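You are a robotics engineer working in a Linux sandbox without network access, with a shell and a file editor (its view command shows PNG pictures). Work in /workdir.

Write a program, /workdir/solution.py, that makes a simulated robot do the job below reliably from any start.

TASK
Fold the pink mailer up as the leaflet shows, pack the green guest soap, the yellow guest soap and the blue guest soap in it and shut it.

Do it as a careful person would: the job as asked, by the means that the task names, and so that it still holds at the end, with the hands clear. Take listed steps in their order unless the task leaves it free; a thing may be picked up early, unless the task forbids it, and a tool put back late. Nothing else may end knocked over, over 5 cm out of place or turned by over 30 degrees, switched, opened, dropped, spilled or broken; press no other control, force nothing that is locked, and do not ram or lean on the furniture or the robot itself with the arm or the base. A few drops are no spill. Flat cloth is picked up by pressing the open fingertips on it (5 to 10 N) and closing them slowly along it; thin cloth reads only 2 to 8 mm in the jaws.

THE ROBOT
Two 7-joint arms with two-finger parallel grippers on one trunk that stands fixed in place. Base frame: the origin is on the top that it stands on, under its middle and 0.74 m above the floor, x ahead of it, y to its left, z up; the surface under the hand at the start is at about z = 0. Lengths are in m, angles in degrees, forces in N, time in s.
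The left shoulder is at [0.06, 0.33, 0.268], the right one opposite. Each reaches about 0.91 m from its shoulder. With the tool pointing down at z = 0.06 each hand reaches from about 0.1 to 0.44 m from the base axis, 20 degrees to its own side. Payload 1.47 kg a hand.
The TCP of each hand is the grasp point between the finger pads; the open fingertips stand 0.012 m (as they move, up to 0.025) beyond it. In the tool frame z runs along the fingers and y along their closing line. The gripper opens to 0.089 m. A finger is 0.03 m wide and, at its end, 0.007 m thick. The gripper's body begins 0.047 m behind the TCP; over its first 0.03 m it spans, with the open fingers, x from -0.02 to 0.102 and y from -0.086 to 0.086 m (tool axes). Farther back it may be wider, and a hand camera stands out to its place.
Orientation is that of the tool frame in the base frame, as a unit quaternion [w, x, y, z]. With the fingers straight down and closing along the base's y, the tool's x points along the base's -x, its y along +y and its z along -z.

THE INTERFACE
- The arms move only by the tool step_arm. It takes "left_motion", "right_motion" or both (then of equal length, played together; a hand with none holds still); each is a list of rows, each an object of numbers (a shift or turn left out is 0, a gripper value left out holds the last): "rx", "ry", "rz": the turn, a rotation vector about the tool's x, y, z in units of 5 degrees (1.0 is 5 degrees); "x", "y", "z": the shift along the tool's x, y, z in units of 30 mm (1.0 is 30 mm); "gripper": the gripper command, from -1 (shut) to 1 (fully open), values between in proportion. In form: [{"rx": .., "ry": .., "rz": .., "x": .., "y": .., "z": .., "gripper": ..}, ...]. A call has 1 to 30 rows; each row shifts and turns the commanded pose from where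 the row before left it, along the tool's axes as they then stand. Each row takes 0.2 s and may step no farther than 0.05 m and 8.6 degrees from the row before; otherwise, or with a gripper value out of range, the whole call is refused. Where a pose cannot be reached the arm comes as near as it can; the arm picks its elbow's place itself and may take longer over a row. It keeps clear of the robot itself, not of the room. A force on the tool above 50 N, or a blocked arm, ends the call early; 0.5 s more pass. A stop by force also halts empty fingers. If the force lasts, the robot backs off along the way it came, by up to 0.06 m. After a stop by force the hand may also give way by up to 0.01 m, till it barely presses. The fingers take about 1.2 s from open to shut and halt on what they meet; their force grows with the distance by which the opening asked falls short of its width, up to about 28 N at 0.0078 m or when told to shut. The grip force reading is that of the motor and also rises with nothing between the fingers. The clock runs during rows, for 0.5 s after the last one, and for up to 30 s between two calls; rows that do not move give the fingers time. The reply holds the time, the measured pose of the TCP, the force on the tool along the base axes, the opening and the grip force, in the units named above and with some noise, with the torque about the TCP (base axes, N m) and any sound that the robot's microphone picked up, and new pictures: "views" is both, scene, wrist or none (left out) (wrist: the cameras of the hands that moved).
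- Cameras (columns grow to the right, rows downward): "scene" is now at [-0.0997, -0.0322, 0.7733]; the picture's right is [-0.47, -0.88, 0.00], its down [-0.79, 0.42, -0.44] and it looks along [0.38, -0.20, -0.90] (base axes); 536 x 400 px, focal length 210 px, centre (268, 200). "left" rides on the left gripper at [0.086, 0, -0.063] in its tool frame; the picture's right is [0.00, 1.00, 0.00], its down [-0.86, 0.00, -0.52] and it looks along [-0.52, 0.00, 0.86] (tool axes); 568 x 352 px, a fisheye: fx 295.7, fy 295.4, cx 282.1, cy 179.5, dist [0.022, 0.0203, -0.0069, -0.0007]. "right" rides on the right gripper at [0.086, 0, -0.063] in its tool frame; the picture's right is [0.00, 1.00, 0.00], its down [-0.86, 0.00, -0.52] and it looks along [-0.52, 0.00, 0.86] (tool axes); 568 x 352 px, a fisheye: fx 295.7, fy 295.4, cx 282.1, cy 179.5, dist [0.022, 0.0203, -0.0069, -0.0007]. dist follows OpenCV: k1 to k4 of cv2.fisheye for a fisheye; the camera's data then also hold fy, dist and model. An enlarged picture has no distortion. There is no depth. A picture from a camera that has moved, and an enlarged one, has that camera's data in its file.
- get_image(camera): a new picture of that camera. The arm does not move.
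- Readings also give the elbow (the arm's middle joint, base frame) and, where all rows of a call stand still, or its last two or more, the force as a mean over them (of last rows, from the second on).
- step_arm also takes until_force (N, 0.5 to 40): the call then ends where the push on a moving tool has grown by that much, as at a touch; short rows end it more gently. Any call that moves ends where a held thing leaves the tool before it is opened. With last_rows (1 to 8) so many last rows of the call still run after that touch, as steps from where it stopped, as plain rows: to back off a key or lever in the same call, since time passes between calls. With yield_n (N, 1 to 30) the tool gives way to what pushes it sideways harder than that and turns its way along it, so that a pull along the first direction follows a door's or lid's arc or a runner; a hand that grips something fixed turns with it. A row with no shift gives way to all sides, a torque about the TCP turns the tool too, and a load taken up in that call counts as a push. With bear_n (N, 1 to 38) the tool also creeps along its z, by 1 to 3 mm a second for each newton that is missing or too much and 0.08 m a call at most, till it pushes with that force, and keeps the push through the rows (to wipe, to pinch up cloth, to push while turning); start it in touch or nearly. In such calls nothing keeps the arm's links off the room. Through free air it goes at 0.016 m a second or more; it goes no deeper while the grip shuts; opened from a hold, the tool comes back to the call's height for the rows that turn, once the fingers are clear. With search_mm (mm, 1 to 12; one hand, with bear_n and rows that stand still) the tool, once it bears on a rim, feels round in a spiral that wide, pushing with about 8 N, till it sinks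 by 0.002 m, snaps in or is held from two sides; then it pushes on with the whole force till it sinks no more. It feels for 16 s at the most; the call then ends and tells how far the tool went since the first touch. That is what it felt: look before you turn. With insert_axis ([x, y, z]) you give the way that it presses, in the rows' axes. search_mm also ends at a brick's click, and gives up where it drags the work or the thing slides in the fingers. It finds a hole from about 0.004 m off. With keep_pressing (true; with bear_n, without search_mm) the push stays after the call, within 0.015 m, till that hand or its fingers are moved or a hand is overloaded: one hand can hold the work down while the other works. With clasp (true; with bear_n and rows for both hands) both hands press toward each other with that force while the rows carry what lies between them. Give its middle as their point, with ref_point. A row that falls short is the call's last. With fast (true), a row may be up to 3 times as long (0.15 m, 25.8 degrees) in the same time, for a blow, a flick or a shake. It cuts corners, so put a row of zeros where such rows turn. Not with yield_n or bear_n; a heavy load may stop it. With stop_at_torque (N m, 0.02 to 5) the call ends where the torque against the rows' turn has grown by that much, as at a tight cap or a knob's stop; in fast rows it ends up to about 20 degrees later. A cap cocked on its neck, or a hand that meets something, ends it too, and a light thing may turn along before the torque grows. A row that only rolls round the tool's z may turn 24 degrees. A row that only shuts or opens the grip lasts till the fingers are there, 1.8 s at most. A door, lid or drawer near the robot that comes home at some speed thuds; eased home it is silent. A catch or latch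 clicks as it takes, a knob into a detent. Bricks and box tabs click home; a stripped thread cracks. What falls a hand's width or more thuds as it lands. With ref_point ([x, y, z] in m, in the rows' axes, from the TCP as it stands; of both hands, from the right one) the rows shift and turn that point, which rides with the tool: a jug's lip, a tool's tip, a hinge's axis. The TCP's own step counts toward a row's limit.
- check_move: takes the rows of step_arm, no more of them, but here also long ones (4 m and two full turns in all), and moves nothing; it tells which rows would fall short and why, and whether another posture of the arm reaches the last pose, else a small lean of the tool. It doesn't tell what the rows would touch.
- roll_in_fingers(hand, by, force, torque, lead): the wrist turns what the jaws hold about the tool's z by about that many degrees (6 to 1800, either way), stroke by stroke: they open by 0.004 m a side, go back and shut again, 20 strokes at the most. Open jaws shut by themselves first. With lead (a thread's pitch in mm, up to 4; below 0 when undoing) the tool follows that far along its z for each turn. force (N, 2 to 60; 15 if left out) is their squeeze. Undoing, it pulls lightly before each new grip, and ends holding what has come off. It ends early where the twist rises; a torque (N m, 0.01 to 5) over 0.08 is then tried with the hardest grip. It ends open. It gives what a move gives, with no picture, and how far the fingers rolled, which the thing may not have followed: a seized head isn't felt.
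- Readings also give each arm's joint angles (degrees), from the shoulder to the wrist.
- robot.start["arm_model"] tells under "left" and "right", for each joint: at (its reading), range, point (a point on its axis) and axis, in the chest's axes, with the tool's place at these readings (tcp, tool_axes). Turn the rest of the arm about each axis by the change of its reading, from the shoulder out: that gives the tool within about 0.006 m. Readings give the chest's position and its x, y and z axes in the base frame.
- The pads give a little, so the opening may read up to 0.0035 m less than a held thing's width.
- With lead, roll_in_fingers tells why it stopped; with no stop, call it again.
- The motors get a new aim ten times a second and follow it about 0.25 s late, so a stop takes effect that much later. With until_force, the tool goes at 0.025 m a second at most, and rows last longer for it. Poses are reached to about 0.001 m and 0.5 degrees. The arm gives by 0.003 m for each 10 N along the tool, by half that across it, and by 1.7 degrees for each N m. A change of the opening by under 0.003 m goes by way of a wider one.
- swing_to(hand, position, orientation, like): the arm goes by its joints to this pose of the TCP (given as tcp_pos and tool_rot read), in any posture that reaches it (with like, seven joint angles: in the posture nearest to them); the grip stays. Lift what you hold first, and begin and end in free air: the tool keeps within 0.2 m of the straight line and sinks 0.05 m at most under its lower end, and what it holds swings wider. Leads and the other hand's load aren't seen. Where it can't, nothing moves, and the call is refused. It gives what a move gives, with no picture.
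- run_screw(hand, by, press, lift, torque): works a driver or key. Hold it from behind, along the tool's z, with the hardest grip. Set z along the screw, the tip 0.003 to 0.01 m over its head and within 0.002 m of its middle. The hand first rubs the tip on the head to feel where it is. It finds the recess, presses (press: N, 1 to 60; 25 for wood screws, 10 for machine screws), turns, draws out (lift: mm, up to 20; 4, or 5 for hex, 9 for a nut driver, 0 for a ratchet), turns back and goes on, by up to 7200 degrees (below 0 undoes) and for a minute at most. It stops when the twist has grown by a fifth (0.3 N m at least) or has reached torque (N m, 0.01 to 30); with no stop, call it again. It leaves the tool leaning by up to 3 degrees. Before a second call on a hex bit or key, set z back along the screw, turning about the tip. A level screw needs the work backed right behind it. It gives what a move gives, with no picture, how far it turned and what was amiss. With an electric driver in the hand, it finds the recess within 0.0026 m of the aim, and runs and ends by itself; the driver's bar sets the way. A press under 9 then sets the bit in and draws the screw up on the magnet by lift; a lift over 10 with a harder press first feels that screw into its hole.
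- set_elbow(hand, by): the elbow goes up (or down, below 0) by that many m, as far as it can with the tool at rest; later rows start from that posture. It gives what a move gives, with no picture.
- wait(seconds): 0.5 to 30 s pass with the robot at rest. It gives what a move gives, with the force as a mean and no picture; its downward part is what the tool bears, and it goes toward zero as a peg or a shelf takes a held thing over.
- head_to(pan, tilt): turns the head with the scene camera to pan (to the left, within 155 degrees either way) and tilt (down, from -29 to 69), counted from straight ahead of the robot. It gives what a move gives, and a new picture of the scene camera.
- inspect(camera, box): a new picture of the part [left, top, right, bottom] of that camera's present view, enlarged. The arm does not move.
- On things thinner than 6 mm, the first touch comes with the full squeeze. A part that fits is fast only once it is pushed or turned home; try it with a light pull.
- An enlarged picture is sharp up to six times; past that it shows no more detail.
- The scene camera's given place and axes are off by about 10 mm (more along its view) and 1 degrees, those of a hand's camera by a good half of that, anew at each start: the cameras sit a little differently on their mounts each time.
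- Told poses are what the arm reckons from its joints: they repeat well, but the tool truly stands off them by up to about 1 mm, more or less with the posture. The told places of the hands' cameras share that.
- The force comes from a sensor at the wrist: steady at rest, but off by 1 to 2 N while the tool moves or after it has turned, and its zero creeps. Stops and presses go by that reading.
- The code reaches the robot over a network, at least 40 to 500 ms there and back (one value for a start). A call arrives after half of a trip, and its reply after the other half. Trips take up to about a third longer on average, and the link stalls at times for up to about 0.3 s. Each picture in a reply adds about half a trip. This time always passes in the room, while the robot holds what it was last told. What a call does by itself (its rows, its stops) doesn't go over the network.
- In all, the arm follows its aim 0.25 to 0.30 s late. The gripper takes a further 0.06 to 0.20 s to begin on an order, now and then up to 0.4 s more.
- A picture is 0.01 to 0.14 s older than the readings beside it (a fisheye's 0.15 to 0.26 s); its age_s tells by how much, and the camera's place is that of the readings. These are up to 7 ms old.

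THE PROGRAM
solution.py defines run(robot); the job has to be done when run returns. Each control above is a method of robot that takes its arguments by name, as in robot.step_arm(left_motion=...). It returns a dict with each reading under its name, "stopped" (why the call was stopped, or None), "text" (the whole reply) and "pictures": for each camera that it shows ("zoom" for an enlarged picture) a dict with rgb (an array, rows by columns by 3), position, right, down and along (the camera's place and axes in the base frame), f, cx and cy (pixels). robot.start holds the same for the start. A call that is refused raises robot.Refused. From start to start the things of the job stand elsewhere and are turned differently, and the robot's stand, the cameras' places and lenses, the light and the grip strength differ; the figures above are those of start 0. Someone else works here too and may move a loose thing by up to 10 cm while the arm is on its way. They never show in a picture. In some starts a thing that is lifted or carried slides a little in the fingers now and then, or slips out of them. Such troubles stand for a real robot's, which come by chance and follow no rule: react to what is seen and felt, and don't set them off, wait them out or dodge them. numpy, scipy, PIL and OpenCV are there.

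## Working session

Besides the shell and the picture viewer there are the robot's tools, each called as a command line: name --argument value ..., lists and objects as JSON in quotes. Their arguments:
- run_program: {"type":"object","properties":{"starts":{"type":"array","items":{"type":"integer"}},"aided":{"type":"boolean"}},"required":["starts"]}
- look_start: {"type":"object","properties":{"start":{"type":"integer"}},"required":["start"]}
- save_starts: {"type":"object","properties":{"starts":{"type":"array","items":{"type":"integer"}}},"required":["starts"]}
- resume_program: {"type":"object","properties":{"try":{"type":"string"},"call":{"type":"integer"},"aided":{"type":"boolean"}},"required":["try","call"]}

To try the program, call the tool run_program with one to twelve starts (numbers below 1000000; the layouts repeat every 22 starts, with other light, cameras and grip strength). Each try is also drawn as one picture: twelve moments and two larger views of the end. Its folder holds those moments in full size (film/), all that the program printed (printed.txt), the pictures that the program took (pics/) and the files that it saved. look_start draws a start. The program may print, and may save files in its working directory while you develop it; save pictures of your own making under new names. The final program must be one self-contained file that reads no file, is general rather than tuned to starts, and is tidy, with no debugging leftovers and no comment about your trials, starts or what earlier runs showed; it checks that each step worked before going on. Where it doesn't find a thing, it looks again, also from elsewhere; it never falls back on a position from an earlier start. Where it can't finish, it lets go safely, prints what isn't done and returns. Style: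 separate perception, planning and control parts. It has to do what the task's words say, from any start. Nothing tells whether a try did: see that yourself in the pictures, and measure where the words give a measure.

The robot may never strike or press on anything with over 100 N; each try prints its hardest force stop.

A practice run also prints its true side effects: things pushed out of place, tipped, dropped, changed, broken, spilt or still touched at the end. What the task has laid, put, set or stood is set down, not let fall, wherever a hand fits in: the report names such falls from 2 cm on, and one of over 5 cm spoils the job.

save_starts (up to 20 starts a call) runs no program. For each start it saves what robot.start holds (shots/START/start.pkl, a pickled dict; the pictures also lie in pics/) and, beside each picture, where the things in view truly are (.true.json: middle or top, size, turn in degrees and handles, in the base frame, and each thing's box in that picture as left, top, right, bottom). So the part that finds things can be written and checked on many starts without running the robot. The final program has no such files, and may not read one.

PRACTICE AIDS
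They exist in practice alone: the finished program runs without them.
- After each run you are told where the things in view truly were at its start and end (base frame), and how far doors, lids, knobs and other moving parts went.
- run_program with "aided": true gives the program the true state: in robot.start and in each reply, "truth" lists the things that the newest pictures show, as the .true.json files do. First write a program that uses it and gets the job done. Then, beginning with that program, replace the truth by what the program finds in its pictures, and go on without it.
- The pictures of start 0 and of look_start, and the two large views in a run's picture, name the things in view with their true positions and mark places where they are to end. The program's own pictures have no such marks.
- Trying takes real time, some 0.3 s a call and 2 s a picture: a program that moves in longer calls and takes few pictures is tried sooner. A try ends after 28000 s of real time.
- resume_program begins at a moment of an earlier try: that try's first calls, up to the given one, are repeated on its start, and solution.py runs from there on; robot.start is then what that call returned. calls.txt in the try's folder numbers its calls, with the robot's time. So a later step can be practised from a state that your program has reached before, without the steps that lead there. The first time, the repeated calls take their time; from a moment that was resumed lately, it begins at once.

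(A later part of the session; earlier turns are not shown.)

```bash
cd /workdir && sed -n '/^class Table/,$p' src/b_perception.py; cat /tmp/t3.py; cat dev/pv.py; cat dev/b.sh; cat dev/shim.py
```

```text
class Table:
    """A map of the table from above: how far the mat reaches, and where other things stand on it."""

    CELL, CORNER, SHAPE = 4, np.array([-400, -1000]), (280, 500)
    CELLS = CORNER + CELL * np.moveaxis(np.indices(SHAPE), 0, -1)

    def __init__(self, views, blank):
        points = np.dstack([self.CELLS, np.zeros(self.SHAPE)])
        self.bare = np.any([ndimage.binary_opening(lookup(view.mat, view.pixels(points)) > 0.5) for view in views], 0)
        near = np.linalg.norm(self.CELLS - blank.xy, axis=2) < 300
        self.bare[near] |= blank.distance(points[near]) < 8
        patches = ndimage.label(ndimage.binary_opening(self.bare, iterations=2))[0]
        mat = patches == 1 + np.argmax(np.bincount(patches.ravel())[1:])
        outline = cv2.boxPoints(cv2.minAreaRect(np.float32(self.CELLS[mat])))
        self.low, self.high = np.sort(outline, 0)[1:3]
        self.inset = -outline_distance(self.CELLS.reshape(-1, 2), outline).reshape(self.SHAPE)
        self.mark_things([])

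    def mark_things(self, soaps):
        """Whatever hides the mat and is not known is a thing; a deep one may rise like the leaning leaflet."""
        things = ~self.bare & (self.inset > 25)
        for place, radius in [(post, 100) for post in POSTS] + [(soap.xy, 60) for soap in soaps]:
            things &= np.linalg.norm(self.CELLS - place, axis=2) > radius
        things = ndimage.binary_opening(things, np.ones((4, 4)))
        outside, nearest = ndimage.distance_transform_edt(~things, self.CELL, return_indices=True)
        self.to_thing = outside - ndimage.distance_transform_edt(things, self.CELL)
        depth = ndimage.distance_transform_edt(things, (self.CELL, 1000))
        self.height = np.clip(2 * ndimage.maximum_filter(depth, (1, 15)), 65, 280)[tuple(nearest)]

    def at(self, layer, points):
        cells = (np.asarray(points)[..., :2] - self.CORNER) / self.CELL
        return ndimage.map_coordinates(layer, cells.reshape(-1, 2).T, order=1, mode="nearest").reshape(cells.shape[:-1])

    def free_spots(self, spacing):
        every = np.s_[::spacing // self.CELL, ::spacing // self.CELL]
        return self.CELLS[every][np.minimum(self.inset, self.to_thing)[every] > 20]

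    def free_ahead(self, y, half_width):
        """The x at which the first thing stands in a lane straight ahead."""
        x = self.CELLS[..., 0]
        return x[(self.to_thing < 0) & (x > 250) & (abs(self.CELLS[..., 1] - y) <= half_width)].min(initial=1000) - 2


class Scene:
    """All that is known of the things: the table's map, the mailer and the soaps by colour."""

    def __init__(self, table, mailer):
        self.table, self.mailer, self.soaps = table, mailer, {}

    def room_around(self, points):
        """How near each point comes to the mast, the arms' bases and the strange things on the table."""
        x, y, z = np.moveaxis(points, -1, 0)
        mast, base = np.hypot(x, y), np.hypot(x - POSTS[1, 0], abs(y) - POSTS[1, 1])
        table = self.table
        return np.min([mast - 18, np.maximum(mast - 51, z - 80),
                       np.max([abs(x - 30) - 55, abs(y) - 25, abs(z - 90) - 12], 0),
                       base - 66, np.maximum(base - 115, abs(z - 270) - 80),
                       np.maximum(table.at(table.to_thing, points), (z - table.at(table.height, points)) / 2)], 0)

    def to_soaps(self, points, but=None):
        others = [soap_distance(soap, points) for colour, soap in self.soaps.items() if colour != but]
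        return np.min(others + [np.full(points.shape[:-1], 1000)], 0)


class Eyes:
    """Takes the pictures and keeps the scene up to date."""

    def __init__(self, call):
        self.call, self.errors, self.scene = call, {}, None
        self.overview, self.backdrops = None, []

    def _view(self, camera, picture):
        view = View(camera, picture)
        view.correct(self.errors.get(camera, np.zeros(7)))
        for earlier, blank in self.backdrops:
            if np.linalg.norm(view.place - earlier.place) < 5:
                view.discount(earlier, blank)
        return view

    def picture(self, camera):
        return self._view(camera, self.call("get_image", camera=camera)["pictures"][camera])

    def turn_head(self):
        self.overview = self._view("scene", self.call("head_to", pan=0, tilt=69)["pictures"]["scene"])

    def close_up(self, *mailers):
        """The part of the scene camera's view where the mailer may be, enlarged."""
        corners = self.overview.pixels(np.vstack([part for mailer in mailers for part in outlines(mailer.panel_frames())]))
        size = np.array(self.overview.pink.shape[::-1]) - 1
        half = size / 2 * min(1, ((np.ptp(corners, axis=0) + 0.22 * self.overview.focal) / size).max())
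        middle = np.clip((corners.min(0) + corners.max(0)) / 2, half, size - half)
        box = np.int32([middle - half, middle + half]).ravel().tolist()
        return self._view("scene", self.call("inspect", camera="scene", box=box)["pictures"]["zoom"])

    def all_views(self):
        return [self.picture(camera) for camera in (*NAME.values(), "scene")]

    def survey(self, views):
        """From several rounds of views: the cameras' errors, the blank, the soaps and the table's map."""
        blank = find_flat_blank(views[-3:])
        sharp = [view for view in views if view.camera != "scene"] + [self.close_up(blank)]
        self.errors, blank = calibrate(sharp, blank)
        for view in views:
            view.correct(self.errors[view.camera])
        self.scene, self.backdrops = Scene(Table(views, blank), blank), [(view, blank) for view in views[-3:]]
        self.find_soaps(sharp)
        self.scene.table.mark_things(self.scene.soaps.values())

    def find_soaps(self, views):
        """Looks for every soap all over the mat."""
        table = self.scene.table
        for colour in SOAPS:
            soap = find_soap(views, colour, table.CELLS[table.inset > 8])
            if soap and table.at(table.inset, soap.xy) > 8:
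                self.scene.soaps[colour] = soap

    def look(self, expected):
        """Finds the mailer and the soaps anew; tells whether the mailer was recognised."""
        views, shapes = self.all_views(), (expected, self.scene.mailer)
        place = search_mailer(views, shapes, self.scene.table.free_spots(64))
        expected, before = (shape.moved(place) for shape in shapes)
        sharp = views[:2] + [self.close_up(before, expected)]
        found = read_folds(sharp, before, expected)
        self.find_soaps(sharp)
        if is_recognised(sharp, found):
            self.scene.mailer = found
        return self.scene.mailer is found

    def confirm(self, camera):
        """A last glance before a hand lands: the mailer must still be where it was."""
        views, mailer = [self.picture(camera)], self.scene.mailer
        score, found = place_mailer(views, mailer)
        if found.off(mailer) > 12 and overlap(views, mailer) < 0.9 * score:
            raise Trouble("the mailer is no longer where it was")

    def confirm_soap(self, camera, colour):
        """The soap as seen from right above it."""
        soap = self.scene.soaps.pop(colour)
        found = find_soap([self.picture(camera)], colour, soap.xy + block_points((-11, 11), (-11, 11)))
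        if found:
            found.yaw = soap.yaw + wrap(2 * (found.yaw - soap.yaw)) / 2
            self.scene.soaps[colour] = found
        if not found or found.off(soap, 35) > 16:
            raise Trouble(f"the {colour} soap is no longer where it was")
        return found
exec(open('dev/pv.py').read())
ims=[]
for n in (3,5,12):
    S,P=load_sc(n,'p'); st=P.stations['flat']; print(n)
    _f=P.is_free; L=[]
    def f(side,path,margin=4):
        points = np.vstack([hand_points(pose) for pose in sampled([at_height(path[0], CRUISE), *path], 40, 20)])
        L.append((side,path[0][:4].round().tolist(),path[-1][:4].round().tolist(),round(S.room_around(points).min()),round(S.to_soaps(points).min()),np.round(P.rehearse(side,path)[0]))); return _f(side,path,margin)
    P.is_free=f
    for k in range(8):
        L.clear()
        if P.can_clasp(st): print('  clasp ok'); break
        print('    clasp',L); L.clear()
        t=time.time()
        try: s,path=P.next_push(st)
        except Trouble as e: print(e,*L[:12],sep='\n'); ims.append(plan_map(S)[80:480,200:600]); break
        ims.append(plan_map(S,paths=[path])[80:480,200:600])
        tu=Frame(*path[-1][:2],S.mailer.yaw+path[-1][3]-path[1][3]); S.mailer=Mailer(*tu.placed(-S.mailer.local(path[1][:2])),tu.yaw); print('  push',s,path[0][:2].round(),path[-1][:2].round(),S.mailer.xy.round(),round(S.mailer.yaw),round(time.time()-t,1),len(L))
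ims+=[ims[0]*0]*(-len(ims)%4)
cv2.imwrite('/tmp/m.png',np.vstack([np.hstack(ims[i:i+4]) for i in range(0,len(ims),4)]))
import pickle,time,glob,sys
for f in sorted(glob.glob('/workdir/src/[abc]*.py')): exec(compile(open(f).read(),f,'exec'))
np.set_printoptions(suppress=True,linewidth=200,precision=2)
def draw(v,rgb,M,k=2,reach=3):
    im=cv2.resize(rgb[:,:,::-1],None,fx=k,fy=k,interpolation=cv2.INTER_CUBIC); F=M.panel_frames()
    for n in PANELS: cv2.polylines(im,[np.int32(((v.pixels(PANELS[n][3]@F[n][0][:,:2].T+F[n][1])+.5)*k-.5)*16)],True,(255,255,0),1,cv2.LINE_AA,4)
    c=Contour(v,M,reach)
    for p,m in zip(c.found,c.misses(F)): cv2.circle(im,tuple(np.int32((p+.5)*k-.5).tolist()),2,(0,255,0) if abs(m)<1 else (0,0,255),-1)
    return im
def survey(n):
    D=pickle.load(open(f'/workdir/runs/063_start{n}/survey.pkl','rb')); T={t['name']:t for d in D for t in d[3]}
    V=[View(c,p) for t,c,p,_ in D]
    for v,d in zip(V,D): v.rgb=d[2]['rgb']; v.tag=d[0]
    E,M=calibrate([v for v in V if v.camera!='scene' or v.tag=='zoom'],Mailer(*np.array(T['pink mailer']['centre'][:2])*1000+5,T['pink mailer']['yaw']))
    for v in V: v.correct(E[v.camera])
    return V,M,T
def load(path):
    import os
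    D=pickle.load(open(path,'rb')); st=D['state']; sv=pickle.load(open(os.path.dirname(path)+'/survey.pkl','rb'))
    tb=Table.__new__(Table); tb.__dict__=sv['table']; S=Scene(tb,Mailer(*st['mailer'])); S.soaps={c:Frame(*v) for c,v in st['soaps'].items()}
    P=Planner({'arm_model':st['arm_model'],'chest position':[0,0,.268]}); P.lay_out(S); return D,S,P
def load_sc(n,p=''):
    d,m,so=pickle.load(open(f'/tmp/sc{p}{n}.pkl','rb')); tb=Table.__new__(Table); tb.__dict__=d; S=Scene(tb,Mailer(*m)); S.soaps={c:Frame(*v) for c,v in so.items()}
    P=Planner(pickle.load(open(f'/workdir/shots/{n}/start.pkl','rb'))); P.lay_out(S); return S,P
def pic(p): p=dict(p); p['rgb']=cv2.imdecode(np.frombuffer(p['png'],np.uint8),1); return p
BOX={**{k:90 for k in PANELS if k!='bottom'},'lid':8,'tuck':0,('wing',1):0,('wing',-1):0}
def plan_map(S,extra=(),paths=()):
    tb=S.table; im=np.zeros(tb.SHAPE+(3,),np.uint8); im[tb.inset>0]=(60,110,60); im[tb.to_thing<0]=(200,200,200)
    im=cv2.resize(im,None,fx=2,fy=2,interpolation=0); px=lambda p:np.int32((np.asarray(p)[...,:2]-tb.CORNER)/2)[...,::-1].copy()
    for p,r in zip(POSTS,(51,66,66)): cv2.circle(im,tuple(px(p).tolist()),r//2,(30,30,30),-1)
    for i,M in enumerate([S.mailer,*extra]):
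        for n,(a,o) in M.panel_frames().items(): cv2.polylines(im,[px(PANELS[n][3]@a[:,:2].T+o)],True,(180,120,255) if i==0 else (255,255-40*i%255,0),1)
    for c,f in S.soaps.items(): cv2.fillPoly(im,[px(f.placed(np.array([(35,22.),(35,-22),(-35,-22),(-35,22)])))],{'g':(0,255,0),'y':(0,255,255),'b':(255,100,0)}[c[0]])
    for p in paths: cv2.polylines(im,[px(p)],False,(0,0,255),2)
    return im[::-1,::-1][:,100:900]
def why(P,side,path):
    arm=P.arms[side]; ends=[at_height(pose,max(CRUISE,pose[2])) for pose in (path[0],path[-1])]; poses=sampled([ends[0],*path,ends[1]],60,25)
    for sw in (20,0,40,60,-20):
        j=arm.posture(poses[0],sw); w=(1e9,)
        for i,p in enumerate(poses):
            if j is None: w=(-1e9,i,p.round()); break
            j=arm.follow(j,p); l=P.leeway(side,j)
            if l<w[0]: w=(round(l) if j is not None else l,i,len(poses),p.round().tolist(),j is not None and j.round().tolist(),j is not None and arm.forward(j)[2][3].round().tolist())
        print('     sw',sw,w)
def key_name(k): return 'pink mailer ' + ({'front': 'front wall', 'back': 'back wall', 'lid': 'lid', 'tuck': 'tuck flap', 'bottom': 'x'}[k] if isinstance(k, str) else NAME[k[1]] + ' ' + {'outer': 'outer wall', 'top': 'wall top', 'inner': 'inner wall', 'wing': 'lid wing'}.get(k[0], k[0]))
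_s=open('/workdir/dev/shim.py').read(); exec(_s[_s.index('def ab(k)'):_s.index('class Dbg')])
def replay(path,before=None):
    import os
    D=pickle.load(open(path,'rb')); st=D['state']; sv=pickle.load(open(os.path.dirname(path)+'/survey.pkl','rb'))
    tb=Table.__new__(Table); tb.__dict__=sv['table']; S=Scene(tb,before or Mailer(*D['before'][0])); S.soaps={c:Frame(*v) for c,v in D['before'][1].items()}
    if D['kind']=='look' and len(D['pics'])==3: D['pics']=D['pics'][1:]+D['pics'][:1]*2
    pics=list(D['pics'])
    def call(name,camera,**k): c,p=pics.pop(0); return {'pictures':{'zoom' if name=='inspect' else c:pic(p)}}
    E=Eyes(call); E.errors=st['errors']; E.scene=S; E.overview=E._view('scene',pic(sv['pics'][0][1]))
    blank=Mailer(*sv['blank']) if 'blank' in sv else truth_mailer(sv['truth'],Mailer(0,0,0)); E.backdrops=[(E._view(c,pic(p)),blank) for c,p in sv['pics'][-4:-1]]
    V=[E._view(c,pic(p)) for c,p in D['pics']]
    for v,(c,p) in zip(V,D['pics']): v.rgb=pic(p)['rgb']
    return D,E,(V[:2]+V[3:] if len(V)==4 else V)
def panel(V,M,h=330):
    out=[]
    for v in V[:3]:
        im=draw(v,v.rgb,M); px=(v.pixels(np.vstack(outlines(M.panel_frames())))*2); c=(px.min(0)+px.max(0))/2; w=max(np.ptp(px,axis=0)*[1,1.6])/2+30
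        out.append(cv2.resize(cv2.getRectSubPix(im,(int(2*w),int(2*w/1.6)),tuple(c)),(int(h*1.6),h),interpolation=cv2.INTER_AREA))
    return np.hstack(out)
def likeness(views,mailer):
    masks = [silhouette(view, mailer.panel_frames()) > 0 for view in views]
    pink, mat = np.hstack([[(view.pink * view.telling)[mask], view.mat[mask]] for view, mask in zip(views, masks)])
    return pink.mean(),mat.mean()
#!/bin/bash
# usage: dev/b.sh "TRUTH=1; RESUME='runs/..../0123_look.pkl'; STOP=('fold_ears',1)"
cd /workdir; cat src/*.py > solution.py
echo "
TRUTH=0; FROM=None; RESUME=None; STOP=None; MOST=200
$1
RESUME = RESUME and '/workdir/' + RESUME" >> solution.py
cat dev/shim.py >> solution.py
python3 -c "import ast;ast.parse(open('solution.py').read())"

# ---------------------------------------------------------------- DEV SHIM
import pickle, time, zlib, os, traceback
np.set_printoptions(suppress=True, linewidth=200, precision=1)
LOG = open('log.txt', 'w')
def log(*a): print(*a, file=LOG, flush=True)
def key_name(k): return 'pink mailer ' + ({'front': 'front wall', 'back': 'back wall', 'lid': 'lid', 'tuck': 'tuck flap', 'bottom': 'x'}[k] if isinstance(k, str) else NAME[k[1]] + ' ' + {'outer': 'outer wall', 'top': 'wall top', 'inner': 'inner wall', 'wing': 'lid wing'}.get(k[0], k[0]))
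def ab(k): return k[0].upper() if isinstance(k, str) else NAME[k[1]][0] + ''.join(w[0] for w in k[0].split()).upper()
def fmt(M): return '(%.0f,%.0f,%.1f) ' % (*M.xy, M.yaw) + ' '.join('%s=%.0f' % (ab(k), v) for k, v in M.folds.items() if abs(v) > 1.5)
def truth_mailer(T, old):
    m = T.get('pink mailer')
    K = {'pink mailer back wall': (0, 51.5), 'pink mailer front wall': (0, -51.5), 'pink mailer right outer wall': (103.2, 0), 'pink mailer left outer wall': (-103.2, 0)}
    P = [(K[n], T[n]['pivot']) for n in K if n in T] + ([((0, 0), m['centre'])] if m else [])
    for s in NAME:
        o = T.get('pink mailer %s outer wall' % NAME[s]); i = T.get('pink mailer %s inner wall' % NAME[s])
        if o: P.append(((s * (103.2 + 26.5 * cos(o['now'])), 0), o['centre']))
        if i and i['centre'][2] < 0.003: P += [((s * 163.2, 0), i['pivot']), ((s * 188.7, 0), i['centre'])]
    A = np.array([p[0] for p in P], float); Q = np.array([p[1][:2] for p in P]) * 1000; a = A - A.mean(0); q = Q - Q.mean(0)
    yaw = math.degrees(math.atan2((a[:, 0] * q[:, 1] - a[:, 1] * q[:, 0]).sum(), (a * q).sum()))
    return Mailer(*(Q.mean(0) - spin(yaw) @ A.mean(0)), yaw, {k: T[key_name(k)]['now'] if key_name(k) in T else old.folds[k] for k in PANELS})
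def truth_soaps(T): return {c: Frame(*np.array(T[c + ' guest soap']['centre'][:2]) * 1000, T[c + ' guest soap']['yaw']) for c in SOAPS if c + ' guest soap' in T}
def flat_m(M): return (*M.xy, M.yaw, dict(M.folds))
def flat_s(S): return {c: (*f.xy, f.yaw) for c, f in S.items()}
class Dbg:
    def __init__(s, robot, state):
        s.r = robot; s.start = dict(robot.start); s.Refused = robot.Refused; s.n = 0; s.T = {}; s.pics = []
        if state: s.start['arm_model'] = state['arm_model']; s.n = state['n']
    def __getattr__(s, name):
        def f(**k):
            s.n += 1
            try: r = getattr(s.r, name)(**k)
            except s.Refused as e: log('  #%d REFUSED' % s.n, name, str(e)[:200]); raise
            s.T.update({t['name']: t for t in r.get('truth', [])})
            for c, p in (r.get('pictures') or {}).items():
                p = dict(p); p['png'] = cv2.imencode('.png', p.pop('rgb'))[1].tobytes(); s.pics.append((k.get('camera', c), p))
            ex = [l for l in r['text'].split('\n') if not l.startswith(('t:', 'left_', 'right_', 'chest', 'head pan', 'stops so far', 'hardest', 'taken', 'truth')) and 'joints allow' not in l and 'as much as was asked' not in l]
            if name in ('step_arm', 'swing_to', 'wait'):
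                H = s.job.hands; keep = H.last; H.last = r; B = s.job.scene.mailer if s.job.scene else Frame(0, 0, 0)
                log('  #%d' % s.n, name[:5], 't%.0f' % r['t'], ' '.join('%s%s F%s g%.1f' % (NAME[q][0], B.local(H.measured(q)[:3]).round(1).tolist(), np.r_[spin(-B.yaw) @ H.force(q)[:2], H.force(q)[2]].round().astype(int).tolist(), H.gap(q)) for q in NAME).replace(', ', ','), ' | '.join(ex)[:240]); H.last = keep
            return r
        return f
def dump(job, kind, before, **more):
    R = job.hands.robot; S = job.scene
    state = dict(n=R.n, arm_model=R.start['arm_model'], errors=job.eyes.errors, mailer=flat_m(S.mailer), soaps=flat_s(S.soaps), latched=job.latched, set_down=job.set_down, aim=job.hands.aim,
                 extra={k: v for k, v in job.__dict__.items() if k not in ('hands', 'eyes', 'planner', 'expected')})
    pickle.dump(dict(kind=kind, act=R.act, before=before, pics=R.pics, truth=R.T, state=state, **more), open('%04d_%s.pkl' % (R.n, kind), 'wb')); R.pics = []
def wrap_eye(name):
    real = getattr(Eyes, name, None)
    def f(self, *a):
        job = JOB; R = job.hands.robot; R.T = {}; R.pics = []; S = self.scene; before = (flat_m(S.mailer), flat_s(S.soaps)); t = time.process_time(); out = None
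        try:
            if TRUTH or not real:
                if name == 'look': self.all_views(); out = True; S.mailer = truth_mailer(R.T, a[0]); S.soaps.update(truth_soaps(R.T))
                else: self.picture(a[0])
                if name == 'confirm_soap':
                    out = truth_soaps(R.T)[a[1]]; out.yaw = S.soaps[a[1]].yaw + (out.yaw - S.soaps[a[1]].yaw + 90) % 180 - 90
                    if out.off(S.soaps[a[1]], 30) > 20: S.soaps[a[1]] = out; raise Trouble('soap moved')
            else:
                out = real(self, *a)
            return out
        finally:
            if name == 'look':
                log('LOOK #%d' % R.n, fmt(S.mailer), '%.1fs' % (time.process_time() - t), {c[0]: np.r_[f.xy, f.yaw].round().astype(int).tolist() for c, f in S.soaps.items()})
                if R.T and not TRUTH: log('TRUE     ', fmt(truth_mailer(R.T, S.mailer)), {c[0]: np.r_[f.xy, f.yaw].round().astype(int).tolist() for c, f in truth_soaps(R.T).items()})
            dump(job, name, before, args=[flat_m(x) if isinstance(x, Mailer) else x for x in a])
    setattr(Eyes, name, f)
for name in ('look', 'confirm', 'confirm_soap'): wrap_eye(name)
_attempt = Job.attempt
def attempt(self, action, *a):
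    R = self.hands.robot; R.act = action.__name__; log('ACT #%d' % R.n, R.act, [x.xy.round().tolist() if isinstance(x, Frame) else x for x in a])
    COUNT[R.act] = COUNT.get(R.act, 0) + 1
    if STOP and COUNT.get(STOP[0], 0) >= STOP[1] or sum(COUNT.values()) > MOST: raise Unfinished('dev stop')
    def act(*a):
        try: return action(*a)
        except Trouble as e: log('TROUBLE', e, [(f.name, f.lineno) for f in traceback.extract_tb(e.__traceback__)][1:]); raise
    act.__name__ = action.__name__
    return _attempt(self, act, *a)
Job.attempt = attempt; COUNT = {}
_survey = Eyes.survey
def survey(self, views):
    R = JOB.hands.robot
    try: _survey(self, views)
    finally: pickle.dump(dict(pics=R.pics, truth=R.T, table=self.scene and self.scene.table.__dict__, blank=self.scene and flat_m(self.scene.mailer), arm_model=R.start['arm_model']), open('survey.pkl', 'wb'))
    log('SURVEY', fmt(self.scene.mailer), self.scene.table.low, self.scene.table.high)
Eyes.survey = survey
_init = Job.__init__
def init(self, robot):
    global JOB
    state = RESUME and pickle.load(open(RESUME, 'rb'))['state']
    R = Dbg(robot, state); R.job = JOB = self; _init(self, R)
    if state:
        sv = pickle.load(open(os.path.dirname(RESUME) + '/survey.pkl', 'rb')); pickle.dump(sv, open('survey.pkl', 'wb'))
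        tb = Table.__new__(Table); tb.__dict__ = sv['table']; E = self.eyes; E.errors = state['errors']; E.scene = Scene(tb, Mailer(*state['mailer'])); E.scene.soaps = {c: Frame(*v) for c, v in state['soaps'].items()}
        p = dict(sv['pics'][0][1]); p['rgb'] = cv2.imdecode(np.frombuffer(p['png'], np.uint8), 1); E.overview = E._view('scene', p)
        def pc(p): p = dict(p); p['rgb'] = cv2.imdecode(np.frombuffer(p['png'], np.uint8), 1); return p
        V = [E._view(c, pc(p)) for c, p in sv['pics'][-4:-1]]; blank = Mailer(*sv['blank']) if 'blank' in sv else truth_mailer(sv['truth'], Mailer(0, 0, 0)); E.backdrops = [(v, blank) for v in V]
        self.__dict__.update(state['extra']); self.hands.aim = state['aim']; self.planner.lay_out(E.scene); R.act = "resume"; D = pickle.load(open(RESUME, "rb")); E.scene.mailer = Mailer(*D["before"][0]); E.look(Mailer(*D["args"][0]))
Job.__init__ = init
_run = run
def run(robot):
    try: _run(robot)
    except Exception: traceback.print_exc(file=LOG); print(traceback.format_exc()[-600:]); LOG.flush()
    if STOP or MOST < 200: robot.head_to(pan=150, tilt=-20)
_step = Job.step
def step(self, name, *a, **k):
    global FROM
    if FROM and FROM not in name: self.steps_done = self.__dict__.get("steps_done", []) + [name]
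    if name in self.__dict__.setdefault("steps_done", []): return
    FROM = None; _step(self, name, *a, **k); self.steps_done = self.steps_done + [name]
Job.step = step
if 'main' in globals(): Job.run = main
def snap(job, cams=('scene',)):
    for c in cams:
        if c == 'scene': job.eyes.close_up(job.mailer)
        else: job.eyes.picture(c)
    if job.hands.robot.T: log('TRUE     ', fmt(truth_mailer(job.hands.robot.T, job.mailer)))
```

```bash
cd /workdir && dev/b.sh "TRUTH=0" && cat dev/l.sh && cat /tmp/lay.py && python3 /tmp/lay.py | cut -c1-260
```

```text
#!/bin/bash
# usage: l.sh RUN  [from to]
f=$(ls -d /workdir/runs/$1*|head -1)/log.txt
if [ -z "$2" ]; then grep -v '^  #' $f | sed "s/ [0-9.]*s {.*//; s/ {.*//" | sed -E "s/ [lr]([FB]E|O|T|I)=(8[4-9]|9[0-4])\\b//g" | cut -c1-220; grep "stopped\\|REFUSED\\|short" $f | grep -v TROUBLE | sed "s/; the commanded.*//" | cut -c1-260 | head -20
else awk -v a=$2 -v b=$3 '{n=$0; sub(/^[^#]*#/,"",n); n+=0; if(n>=a&&n<=b) print}' $f | sed "s/ [0-9.]*s {.*//" | cut -c1-220; fi
import json,glob,numpy as np
L={}
for i in range(22):
    T={}
    for f in glob.glob('/workdir/shots/%d/pics/*.true.json'%i):
        for t in json.load(open(f))['things']: T[t['name']]=t
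    g=lambda n:('(%4d,%4d,%4d)'%(T[n]['centre'][0]*1000,T[n]['centre'][1]*1000,T[n]['yaw']) if n in T else '       ?        ')
    print('%2d'%i,'M',g('pink mailer'),'Lf',g('mailer leaflet'),'C',g('coffee soap bar'),'S',*[g(c+' guest soap') for c in('green','yellow','blue')],[n for n in T if not n.startswith('pink') and 'guest' not in n and n not in('mailer leaflet','coffee soap bar')])
 0 M ( 106,-160, -77) Lf ( 506,-253, -82) C ( 378, 230, -92) S ( 140, 206,  92) ( 283,  79,  18) ( 159,-508, 170) []
 1 M ( 142,-131, -84) Lf ( 519, -49, -94) C ( 378, 280, -92) S ( 297, 123,  48) (  17, 218, 141) ( 250,-337,-127) []
 2 M ( 126,-131, -96) Lf ( 496,-241,-100) C ( 378, 230, -92) S ( 252, 125,-144) ( 136, 158, -82) ( 264,-462,  91) []
 3 M ( 146, 171,  92) Lf        ?         C        ?         S ( 164,-280, -13) ( 148,-144, 175) (  97, 501, -23) []
 4 M ( 107, 146, -87) Lf ( 484, 214, -82) C        ?         S ( 260, 403,-145) ( 159, 479, 163) ( 110,-174, -45) []
 5 M ( 141,-133,  71) Lf        ?         C (-128,-580,  88) S (  72,-490, -75) ( 227,-483,-163) ( 110, 125, -66) []
 6 M ( 114, 103, -91) Lf ( 476, 197, -96) C ( 378, 530, -92) S ( 219, 372,-147) ( 107, 474,-109) ( 333,-160, 132) []
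 7 M ( 164,-118, 110) Lf        ?         C ( -78,-530,  88) S (  57,-512, 124) ( 176,-514, -63) (   2, 120, -82) []
 8 M ( 124,  61, -96) Lf ( 491, -82, -93) C ( 378, 430, -92) S ( 289, 354,  83) ( 207, 347,  97) ( 171,-203,  -1) []
 9 M ( 110, 151, -95) Lf ( 456,  52,-100) C ( 378, 530, -92) S ( 214, 475,-135) (  58, 537, -12) ( 220, -76,-143) []
10 M ( 134,-137, -95) Lf ( 491,-228, -89) C ( 378, 230, -92) S ( 299, 117,-168) (  96, 170, -83) ( 257,-416, -81) []
11 M ( 153,-144, -93) Lf ( 501,-133, -91) C ( 378, 230, -92) S ( 267,  63, -88) (  94, 178,  68) ( 196,-431,-133) []
12 M ( 155, 151, -59) Lf ( 511, 195, -91) C ( 378, 630, -92) S ( 233, 556,-136) ( 130, 664,  79) ( 348, -21, -76) []
13 M ( 146,-118, -68) Lf ( 512,-210, -94) C ( 378, 230, -92) S ( 104, 143,  48) ( 284, 232, -72) ( 224,-389, -42) []
14 M ( 179,-127, 109) Lf        ?         C (-128,-480,  88) S (  94,-469,  63) ( 212,-416, -77) (  58, 168, 107) []
15 M ( 145, -91, -69) Lf ( 482,-213,-104) C ( 378, 230, -92) S ( 244, 174,  36) ( 104, 168, -33) ( 209,-464, -15) []
16 M ( 143, -45, -88) Lf ( 503, -93, -92) C ( 378, 330, -92) S ( 342, 171,-135) ( 182, 256,   6) ( 217,-326, 120) []
17 M ( 146,  -9, -96) Lf ( 503,  30, -81) C ( 378, 330, -92) S ( 308, 194,  11) ( 191, 273,-173) ( 370,-271,-147) []
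18 M ( 125,  64, -83) Lf ( 493, 171, -97) C        ?         S ( 159, 512, -73) (  50, 492,-137) ( 275,-238, -85) []
19 M ( 211, -78, 102) Lf        ?         C ( -28,-480,  88) S ( 201,-417,-145) ( 290,-405,  84) ( 225, 336,  30) []
20 M ( 134, 133, -98) Lf ( 494, 103, -91) C ( 378, 530, -92) S ( 178, 525, -72) ( 289, 393, 166) ( 284,-109, 164) []
21 M ( 133, 114, -84) Lf ( 468, 230, -79) C ( 378, 530, -92) S ( 255, 354,  51) ( 125, 482,  91) ( 272,-146, -18) []
```

run_program --starts '[16]' --aided true

```text
start 16: the program ran to its end; ended at 1014 s after 411 calls; force stops 1, the hardest at 55 N; side effects: none; picture: runs/084_start16/film.png
truly, at the start (base frame, m): pink mailer middle [0.143, -0.045, 0.002], turned -88.0 degrees; green guest soap middle [0.342, 0.171, 0.01], turned -135.0 degrees; pink mailer inside top [0.147, -0.045, 0.003], turned -88.0 degrees; yellow guest soap middle [0.182, 0.256, 0.01], turned 6.0 degrees; blue guest soap middle [0.217, -0.326, 0.01], turned 120.0 degrees; mailer leaflet middle [0.503, -0.093, 0.133], turned -92.0 degrees; coffee soap bar middle [0.378, 0.33, 0.029], turned -92.0 degrees; pink mailer right lid wing middle [0.303, -0.15, 0.002], turned to 0.0 degrees (shut 90.0, open 0.0); pink mailer left lid wing middle [0.294, 0.072, 0.002], turned to 0.0 degrees (shut 90.0, open 0.0); pink mailer right back ear middle [0.225, -0.164, 0.002], turned to 0.0 degrees (shut 90.0, open 0.0); pink mailer tuck flap middle [0.371, -0.036, 0.002], turned to -0.0 degrees (shut 90.0, open 0.0); pink mailer lid middle [0.298, -0.039, 0.002], turned to -0.0 degrees (shut 90.0, open 0.0); pink mailer back wall middle [0.222, -0.042, 0.002], turned to -0.0 degrees (shut 90.0, open 0.0); pink mailer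 left back ear middle [0.215, 0.08, 0.002], turned to 0.0 degrees (shut 90.0, open 0.0); pink mailer right outer wall middle [0.149, -0.175, 0.002], turned to -0.0 degrees (shut 90.0, open 0.0); pink mailer right wall top middle [0.15, -0.205, 0.002], turned to 0.0 degrees (shut 90.0, open 0.0)
truly, at the end (base frame, m): pink mailer middle [0.254, -0.05, 0.002], turned -89.0 degrees; green guest soap middle [0.262, 0.385, 0.01], turned -165.0 degrees; pink mailer inside top [0.258, -0.05, 0.003], turned -89.0 degrees; yellow guest soap middle [0.199, 0.447, 0.01], turned 40.0 degrees; blue guest soap middle [0.227, -0.39, 0.01], turned 160.0 degrees; pink mailer right lid wing middle [0.305, -0.161, 0.105], turned to 0.0 degrees (shut 90.0, open 0.0); pink mailer tuck flap middle [0.295, -0.05, 0.177], turned to 1.3 degrees (shut 90.0, open 0.0); pink mailer left lid wing middle [0.293, 0.059, 0.104], turned to 26.7 degrees (shut 90.0, open 0.0); pink mailer lid middle [0.303, -0.05, 0.104], turned to 7.8 degrees (shut 90.0, open 0.0); pink mailer right back ear middle [0.312, -0.172, 0.026], turned to -9.1 degrees (shut 90.0, open 0.0); pink mailer left inner wall middle [0.252, 0.093, 0.052], turned to 62.0 degrees (shut 90.0, open 0.0); coffee soap bar middle [0.378, 0.33, 0.029], turned -92.0 degrees; pink mailer right front ear middle [0.199, -0.173, 0.026], turned to -12.3 degrees (shut 90.0, open 0.0); pink mailer right inner wall middle [0.257, -0.239, 0.003], turned to 1.0 degrees (shut 90.0, open 0.0); pink mailer right wall top middle [0.257, -0.21, 0.002], turned to 0.9 degrees (shut 90.0, open 0.0); pink mailer left wall top middle [0.252, 0.103, 0.026], turned to 31.2 degrees (shut 90.0, open 0.0)
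truly, parts that move: pink mailer right lid wing turns from 90 (shut) to 0 (open) degrees: 0 at the start, 0 to 0 on the way, 0 at the end; pink mailer left lid wing turns from 90 (shut) to 0 (open) degrees: 0 at the start, 0 to 127.8 on the way, 26.7 at the end; pink mailer right back ear turns from 90 (shut) to 0 (open) degrees: 0 at the start, -26 to 0 on the way, -9.1 at the end; pink mailer tuck flap turns from 90 (shut) to 0 (open) degrees: -0 at the start, -0.1 to 3.6 on the way, 1.3 at the end; pink mailer lid turns from 90 (shut) to 0 (open) degrees: -0 at the start, -0 to 19.6 on the way, 7.8 at the end; pink mailer back wall turns from 90 (shut) to 0 (open) degrees: -0 at the start, -0 to 146.9 on the way, 87.9 at the end; pink mailer left back ear turns from 90 (shut) to 0 (open) degrees: 0 at the start, -26 to 160.8 on the way, 85.8 at the end; pink mailer right outer wall turns from 90 (shut) to 0 (open) degrees: -0 at the start, -0 to 7.1 on the way, -0 at the end
lock side: stopped in row 2 (right hand): the force on the tool passed its limit at 55 N (the readings are from after the stop); the commanded pose is now the measured one
Not done, nor anything after it: locking the left side.
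```

```bash
cd /workdir && dev/l.sh 084 | grep -v '^LOOK' | cut -c1-200
```

```text
ACT #0 survey []
SURVEY (144,-46,272.6)  [ -36. -708.] [628. 608.]
TRUE      (143,-45,-87.4) 
ACT #30 park_one [['green', 'yellow', 'blue']]
TRUE      (143,-45,-87.4) 
ACT #50 park_one [['yellow', 'blue']]
TRUE      (143,-45,-87.4) 
ACT #71 park_one [['blue']]
TRUE      (143,-45,-87.4) 
ACT #91 clasp [[100.0, 10.0]]
TRUE      (99,9,-89.7) 
ACT #109 raise_lid [1]
TRUE      (98,10,-90.0) B=34 L=7
ACT #133 clasp [[190.0, -100.0]]
TRUE      (189,-101,-90.1) B=34 L=7
ACT #150 stand_lid [1]
TRUE      (189,-100,-89.9) B=68 L=8
ACT #170 carry [[240.0, -15.0]]
TRUE      (239,-15,-89.8) B=70 L=7
ACT #187 lift_front [1]
TRUE      (239,-11,-89.8) F=25 B=68 L=7
ACT #209 fold_front [1]
TRUE      (237,-11,-88.9) F=90 B=68 L=7 lFE=-12 rFE=-12
ACT #231 carry [[255.0, -55.0]]
TRUE      (254,-54,-90.0) F=90 B=68 L=7 lFE=-11 rFE=-12
ACT #248 fold_back [1]
TRUE      (255,-53,-89.5) F=89 B=89 L=8 lFE=-12 lBE=-12 rFE=-12 rBE=-12
ACT #269 fold_ears [-1]
TRUE      (254,-55,-90.8) F=82 B=74 L=8 lFE=96 lBE=82 lW=22 rFE=-12 rBE=-12
ACT #298 lift_side [-1]
TRUE      (253,-56,-90.8) F=82 B=71 L=8 lFE=96 lBE=83 lW=22 lO=43 rFE=-12 rBE=-12
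ACT #321 lock_side [-1]
TROUBLE stopped in row 2 (right hand): the force on the tool passed its limit at 55 N (the readings are from after the stop); the commanded pose is now the measured one [('lock_side', 1731), ('move', 
TRUE      (256,-49,0.0) F=90 B=70 L=6 lW=65 lO=50 lT=34 lI=67 rFE=-12 rBE=-9
ACT #353 lock_side [-1]
TRUE      (256,-50,-89.2) F=89 B=80 L=8 lW=27 lO=22 lT=32 lI=63 rFE=-12 rBE=-9
ACT #382 lock_side [-1]
TRUE      (254,-50,0.0) F=90 B=80 L=8 lW=27 lO=21 lT=31 lI=62 rFE=-12 rBE=-9
  #336 step_ t815 l[-86.7,-24.8,7.3] F[0,0,1] g42.3 r[75.9,-19.6,2.4] F[1,1,3] g88.8 stopped in row 19 (left hand): the held thing left the tool
  #341 step_ t826 l[-99.9,-23.3,50.1] F[0,0,-2] g31.5 r[56.0,-12.5,13.7] F[1,1,2] g89.7 stopped in row 2 (right hand): the force on the tool passed its limit at 55 N (the readings are from after the s
  #342 step_ t829 l[-94.0,-21.6,120.6] F[2,0,3] g24.9 r[57.0,-13.4,12.6] F[0,1,0] g88.8 stopped in row 9 (left hand): the held thing left the tool
```

```bash
cd /workdir && dev/l.sh 084 269 353 | cut -c1-180; ls runs/084_start16 | tr '\n' ' '
```

```text
LOOK #269 (255,-53,-89.3) F=89 B=89 L=6 lFE=-12 lBE=-12 rFE=-13 rBE=-11
ACT #269 fold_ears [-1]
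  #270 step_ t626 l[-292.4,52.9,330.0] F[-2,0,2] g0.0 r[186.5,47.9,324.5] F[0,1,1] g73.5 
  #271 swing t629 l[-292.4,52.9,330.0] F[-2,0,2] g0.0 r[76.1,-20.1,249.6] F[0,1,0] g88.5 
  #272 step_ t631 l[-292.4,52.9,330.0] F[-2,0,2] g0.0 r[76.2,-20.6,56.8] F[0,1,0] g88.5 
  #274 step_ t634 l[-292.4,52.9,330.0] F[-2,0,2] g0.0 r[76.5,-19.6,11.0] F[0,1,0] g88.5 
  #275 step_ t634 l[-292.4,52.9,330.0] F[-2,0,2] g0.0 r[75.3,-20.5,12.4] F[0,1,0] g88.5 
  #276 step_ t638 l[-292.4,52.9,330.0] F[-2,0,2] g0.0 r[74.8,-19.9,2.6] F[3,1,8] g89.1 
  #277 step_ t640 l[-292.4,52.9,330.0] F[-2,0,2] g0.0 r[74.9,-19.6,2.1] F[1,-9,30] g89.1 
  #278 step_ t641 l[-292.4,52.9,330.0] F[-2,0,1] g0.0 r[75.7,-19.7,2.1] F[0,6,13] g89.1 
  #279 swing t644 l[-167.3,85.7,249.7] F[-1,2,1] g0.0 r[75.9,-20.0,2.0] F[0,6,14] g89.1 
  #280 step_ t646 l[-168.0,86.0,60.8] F[-1,1,1] g0.0 r[76.0,-20.1,2.0] F[0,5,14] g89.1 
  #281 step_ t653 l[-165.4,5.2,56.6] F[0,0,0] g0.0 r[76.1,-20.4,2.1] F[0,4,15] g89.1 
  #282 step_ t661 l[-92.3,14.3,19.8] F[0,-2,0] g0.0 r[77.4,-21.0,2.0] F[2,4,15] g89.7 
  #283 step_ t664 l[-66.9,31.8,17.6] F[1,-2,0] g0.0 r[77.4,-21.0,2.0] F[2,3,15] g89.7 
  #284 wait t669 l[-67.1,31.8,17.6] F[1,-2,0] g0.0 r[77.3,-21.0,2.0] F[2,3,15] g89.7 
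  #285 step_ t672 l[-125.8,-0.4,89.9] F[0,-1,0] g0.0 r[77.3,-21.0,1.9] F[2,4,14] g89.7 
  #286 step_ t679 l[-89.4,-14.4,11.2] F[0,1,0] g0.0 r[77.3,-21.1,1.9] F[2,3,15] g89.7 
  #287 step_ t681 l[-66.9,-29.1,11.3] F[0,2,1] g0.0 r[77.3,-21.3,1.9] F[1,3,15] g89.7 
  #288 wait t687 l[-67.0,-29.4,11.0] F[1,2,1] g0.0 r[77.2,-21.4,1.9] F[1,2,15] g89.7 
  #289 step_ t690 l[-125.3,-15.5,90.3] F[0,0,0] g0.0 r[77.2,-21.5,1.9] F[1,3,14] g89.7 
  #290 step_ t693 l[-125.5,-15.2,250.0] F[1,0,0] g0.0 r[77.2,-21.5,1.9] F[1,2,15] g89.7 
  #291 swing t696 l[-292.3,53.1,330.0] F[-2,0,2] g0.0 r[77.2,-21.5,1.8] F[1,2,15] g89.7 
  #292 step_ t699 l[-292.4,53.0,329.8] F[-2,0,2] g0.0 r[79.3,-25.5,250.8] F[0,1,0] g88.5 
  #293 step_ t700 l[-292.4,53.0,329.8] F[-2,0,2] g0.0 r[79.2,-25.1,252.4] F[0,1,0] g48.9 
  #294 swing t704 l[-292.4,53.0,329.9] F[-2,0,2] g0.0 r[187.4,47.6,329.7] F[-1,1,0] g0.0 
LOOK #298 (255,-55,-90.7) F=82 B=74 L=4 lFE=96 lBE=82 rFE=-12 rBE=-11 rW=-2
ACT #298 lift_side [-1]
  #299 step_ t709 l[-296.2,46.8,329.8] F[-2,0,2] g0.0 r[184.0,53.0,328.3] F[0,1,0] g83.1 
  #300 swing t713 l[-296.2,46.8,329.8] F[-3,0,1] g0.0 r[76.1,-20.1,249.7] F[0,1,0] g88.5 
  #301 step_ t715 l[-296.2,46.8,329.9] F[-3,0,1] g0.0 r[76.5,-20.0,56.8] F[0,1,0] g88.5 
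  #303 step_ t717 l[-296.2,46.8,329.9] F[-2,0,2] g0.0 r[75.9,-19.9,11.8] F[0,1,0] g88.5 
  #304 step_ t720 l[-296.2,46.8,329.9] F[-2,0,2] g0.0 r[75.7,-19.7,2.3] F[3,-2,13] g89.1 
  #305 step_ t722 l[-296.2,46.8,329.9] F[-2,0,2] g0.0 r[75.7,-19.7,2.2] F[2,3,16] g89.1 
  #306 step_ t723 l[-296.2,46.8,329.9] F[-2,0,2] g0.0 r[76.0,-19.7,2.1] F[2,-3,24] g89.1 
  #307 swing t727 l[-226.3,29.4,249.4] F[1,0,0] g0.0 r[75.9,-19.6,2.1] F[2,-3,24] g89.1 
  #308 step_ t729 l[-227.1,29.9,10.1] F[1,0,0] g0.0 r[75.9,-19.6,2.0] F[2,-3,24] g89.1 
  #309 step_ t733 l[-226.8,29.6,0.0] F[-1,-3,6] g0.0 r[75.8,-19.5,2.0] F[2,-2,23] g89.1 
  #310 step_ t735 l[-221.5,29.7,-0.1] F[-5,1,4] g0.0 r[75.8,-19.5,2.0] F[2,-2,23] g89.1 
  #311 step_ t742 l[-119.7,28.5,109.1] F[0,0,0] g0.0 r[76.0,-19.3,2.0] F[2,-2,22] g89.1 
  #312 step_ t746 l[-204.2,29.1,68.8] F[1,0,0] g0.0 r[76.0,-19.2,2.0] F[2,-2,22] g89.1 
  #313 step_ t748 l[-204.0,28.9,250.3] F[0,0,0] g0.0 r[76.0,-19.2,2.0] F[2,-1,22] g89.1 
  #314 swing t752 l[-295.9,46.7,330.5] F[-3,0,2] g0.0 r[76.0,-19.2,1.9] F[2,-1,22] g89.1 
  #315 step_ t755 l[-295.9,46.8,330.4] F[-2,0,1] g0.0 r[79.3,-22.5,249.9] F[0,1,0] g88.5 
  #316 step_ t757 l[-295.9,46.8,330.4] F[-2,0,2] g0.0 r[79.3,-21.9,249.9] F[0,1,0] g3.9 
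  #317 swing t760 l[-295.9,46.8,330.4] F[-2,0,2] g0.0 r[183.8,52.9,330.1] F[0,1,0] g0.0 
LOOK #321 (254,-56,-91.1) F=82 B=71 L=10 lFE=96 lBE=83 lW=24 lO=43 rFE=-12 rBE=-11
ACT #321 lock_side [-1]
  #322 step_ t766 l[-297.1,45.8,330.4] F[-2,0,2] g0.0 r[181.6,54.6,324.6] F[0,1,1] g73.5 
  #323 swing t769 l[-297.0,45.8,330.4] F[-2,0,2] g0.0 r[76.0,-20.2,250.0] F[0,1,0] g88.8 
  #324 step_ t771 l[-297.0,45.8,330.4] F[-2,0,2] g0.0 r[76.0,-20.6,57.0] F[0,1,0] g88.8 
  #326 step_ t773 l[-297.1,45.8,330.4] F[-2,0,1] g0.0 r[76.6,-19.5,11.7] F[0,2,0] g88.8 
  #327 step_ t777 l[-297.1,45.8,330.4] F[-2,0,2] g0.0 r[76.0,-19.8,2.1] F[3,-3,14] g89.1 
  #328 step_ t778 l[-297.1,45.8,330.4] F[-2,0,1] g0.0 r[75.8,-19.8,2.0] F[2,3,16] g89.1 
  #329 step_ t779 l[-297.1,45.7,330.4] F[-2,0,2] g0.0 r[76.0,-19.8,1.9] F[3,1,23] g89.1 
  #330 swing t782 l[-39.2,130.3,249.5] F[0,0,0] g0.0 r[76.0,-19.8,1.8] F[3,0,23] g89.1 
  #331 step_ t784 l[-40.0,130.0,180.0] F[1,0,0] g0.0 r[75.9,-19.8,1.8] F[3,1,23] g89.1 
  #332 step_ t791 l[-57.3,4.6,225.0] F[0,0,0] g0.0 r[75.8,-19.9,1.8] F[2,1,22] g89.1 
  #333 step_ t798 l[-70.4,-89.9,130.2] F[0,0,0] g0.0 r[75.8,-19.8,1.8] F[2,1,22] g89.1 
  #334 step_ t805 l[-82.0,-23.4,95.1] F[-2,0,3] g0.0 r[75.9,-19.8,1.7] F[3,1,22] g89.7 
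  #335 step_ t811 l[-81.4,-23.5,43.4] F[0,0,3] g54.0 r[75.9,-19.8,1.7] F[3,1,22] g89.7 
  #336 step_ t815 l[-86.7,-24.8,7.3] F[0,0,1] g42.3 r[75.9,-19.6,2.4] F[1,1,3] g88.8 stopped in row 19 (left hand): the held thing left the tool; the commanded pose is now the meas
  #337 step_ t817 l[-87.2,-24.9,6.7] F[-2,0,0] g39.6 r[75.8,-19.6,1.9] F[2,0,23] g89.1 
  #338 step_ t821 l[-96.5,-23.7,7.4] F[9,0,-1] g31.2 r[72.8,-18.5,1.7] F[-3,0,20] g89.7 
  #339 wait t823 l[-96.7,-23.6,7.2] F[8,0,-1] g31.2 r[72.9,-18.5,1.6] F[-3,0,19] g89.7 
  #340 step_ t825 l[-96.8,-23.4,7.6] F[7,0,0] g31.2 r[72.8,-18.4,1.6] F[-2,0,20] g90.0 
  #341 step_ t826 l[-99.9,-23.3,50.1] F[0,0,-2] g31.5 r[56.0,-12.5,13.7] F[1,1,2] g89.7 stopped in row 2 (right hand): the force on the tool passed its limit at 55 N (the readings 
  #342 step_ t829 l[-94.0,-21.6,120.6] F[2,0,3] g24.9 r[57.0,-13.4,12.6] F[0,1,0] g88.8 stopped in row 9 (left hand): the held thing left the tool; the commanded pose is now the me
  #343 step_ t830 l[-98.0,-23.2,116.7] F[0,0,-1] g24.9 r[56.3,-12.1,13.8] F[0,1,0] g88.8 
  #344 step_ t832 l[-103.6,-25.0,245.6] F[0,0,-1] g24.9 r[56.3,-12.2,13.7] F[0,2,0] g88.8 
  #345 step_ t833 l[-102.4,-24.6,246.3] F[0,1,0] g0.0 r[56.3,-12.2,13.7] F[0,2,0] g88.8 
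  #346 swing t836 l[-297.7,45.5,330.1] F[-2,0,2] g0.0 r[56.3,-12.2,13.7] F[0,1,0] g88.8 
  #347 step_ t840 l[-297.7,45.5,329.9] F[-2,0,1] g0.0 r[56.8,-12.4,249.3] F[0,1,0] g88.8 
  #348 step_ t841 l[-297.7,45.5,329.9] F[-2,0,1] g0.0 r[56.8,-11.8,249.4] F[0,2,0] g12.0 
  #349 swing t845 l[-297.7,45.5,329.8] F[-2,0,2] g0.0 r[182.3,54.7,329.7] F[0,1,0] g0.0 
LOOK #353 (256,-50,-88.9) F=90 B=70 L=10 lFE=90 lBE=90 lW=68 lO=50 lT=91 rFE=-12 rBE=-9
ACT #353 lock_side [-1]
0030_look.pkl 0034_confirm_soap.pkl 0050_look.pkl 0054_confirm_soap.pkl 0071_look.pkl 0075_confirm_soap.pkl 0091_look.pkl 0095_confirm.pkl 0109_look.pkl 0113_confirm.pkl 0133_look.pkl 0137_confirm.pkl 0150_look.pkl 0153_confirm.pkl 0170_look.pkl 0174_confirm.pkl 0187_look.pkl 0190_confirm.pkl 0209_look.pkl 0213_confirm.pkl 0231_look.pkl 0235_confirm.pkl 0248_look.pkl 0251_confirm.pkl 0269_look.pkl 0273_confirm.pkl 0298_look.pkl 0302_confirm.pkl 0321_look.pkl 0325_confirm.pkl 0353_look.pkl 0357_confirm.pkl 0382_look.pkl 0386_confirm.pkl 0411_look.pkl calls.txt film film.png log.txt pics printed.txt solution.py survey.pkl 
```

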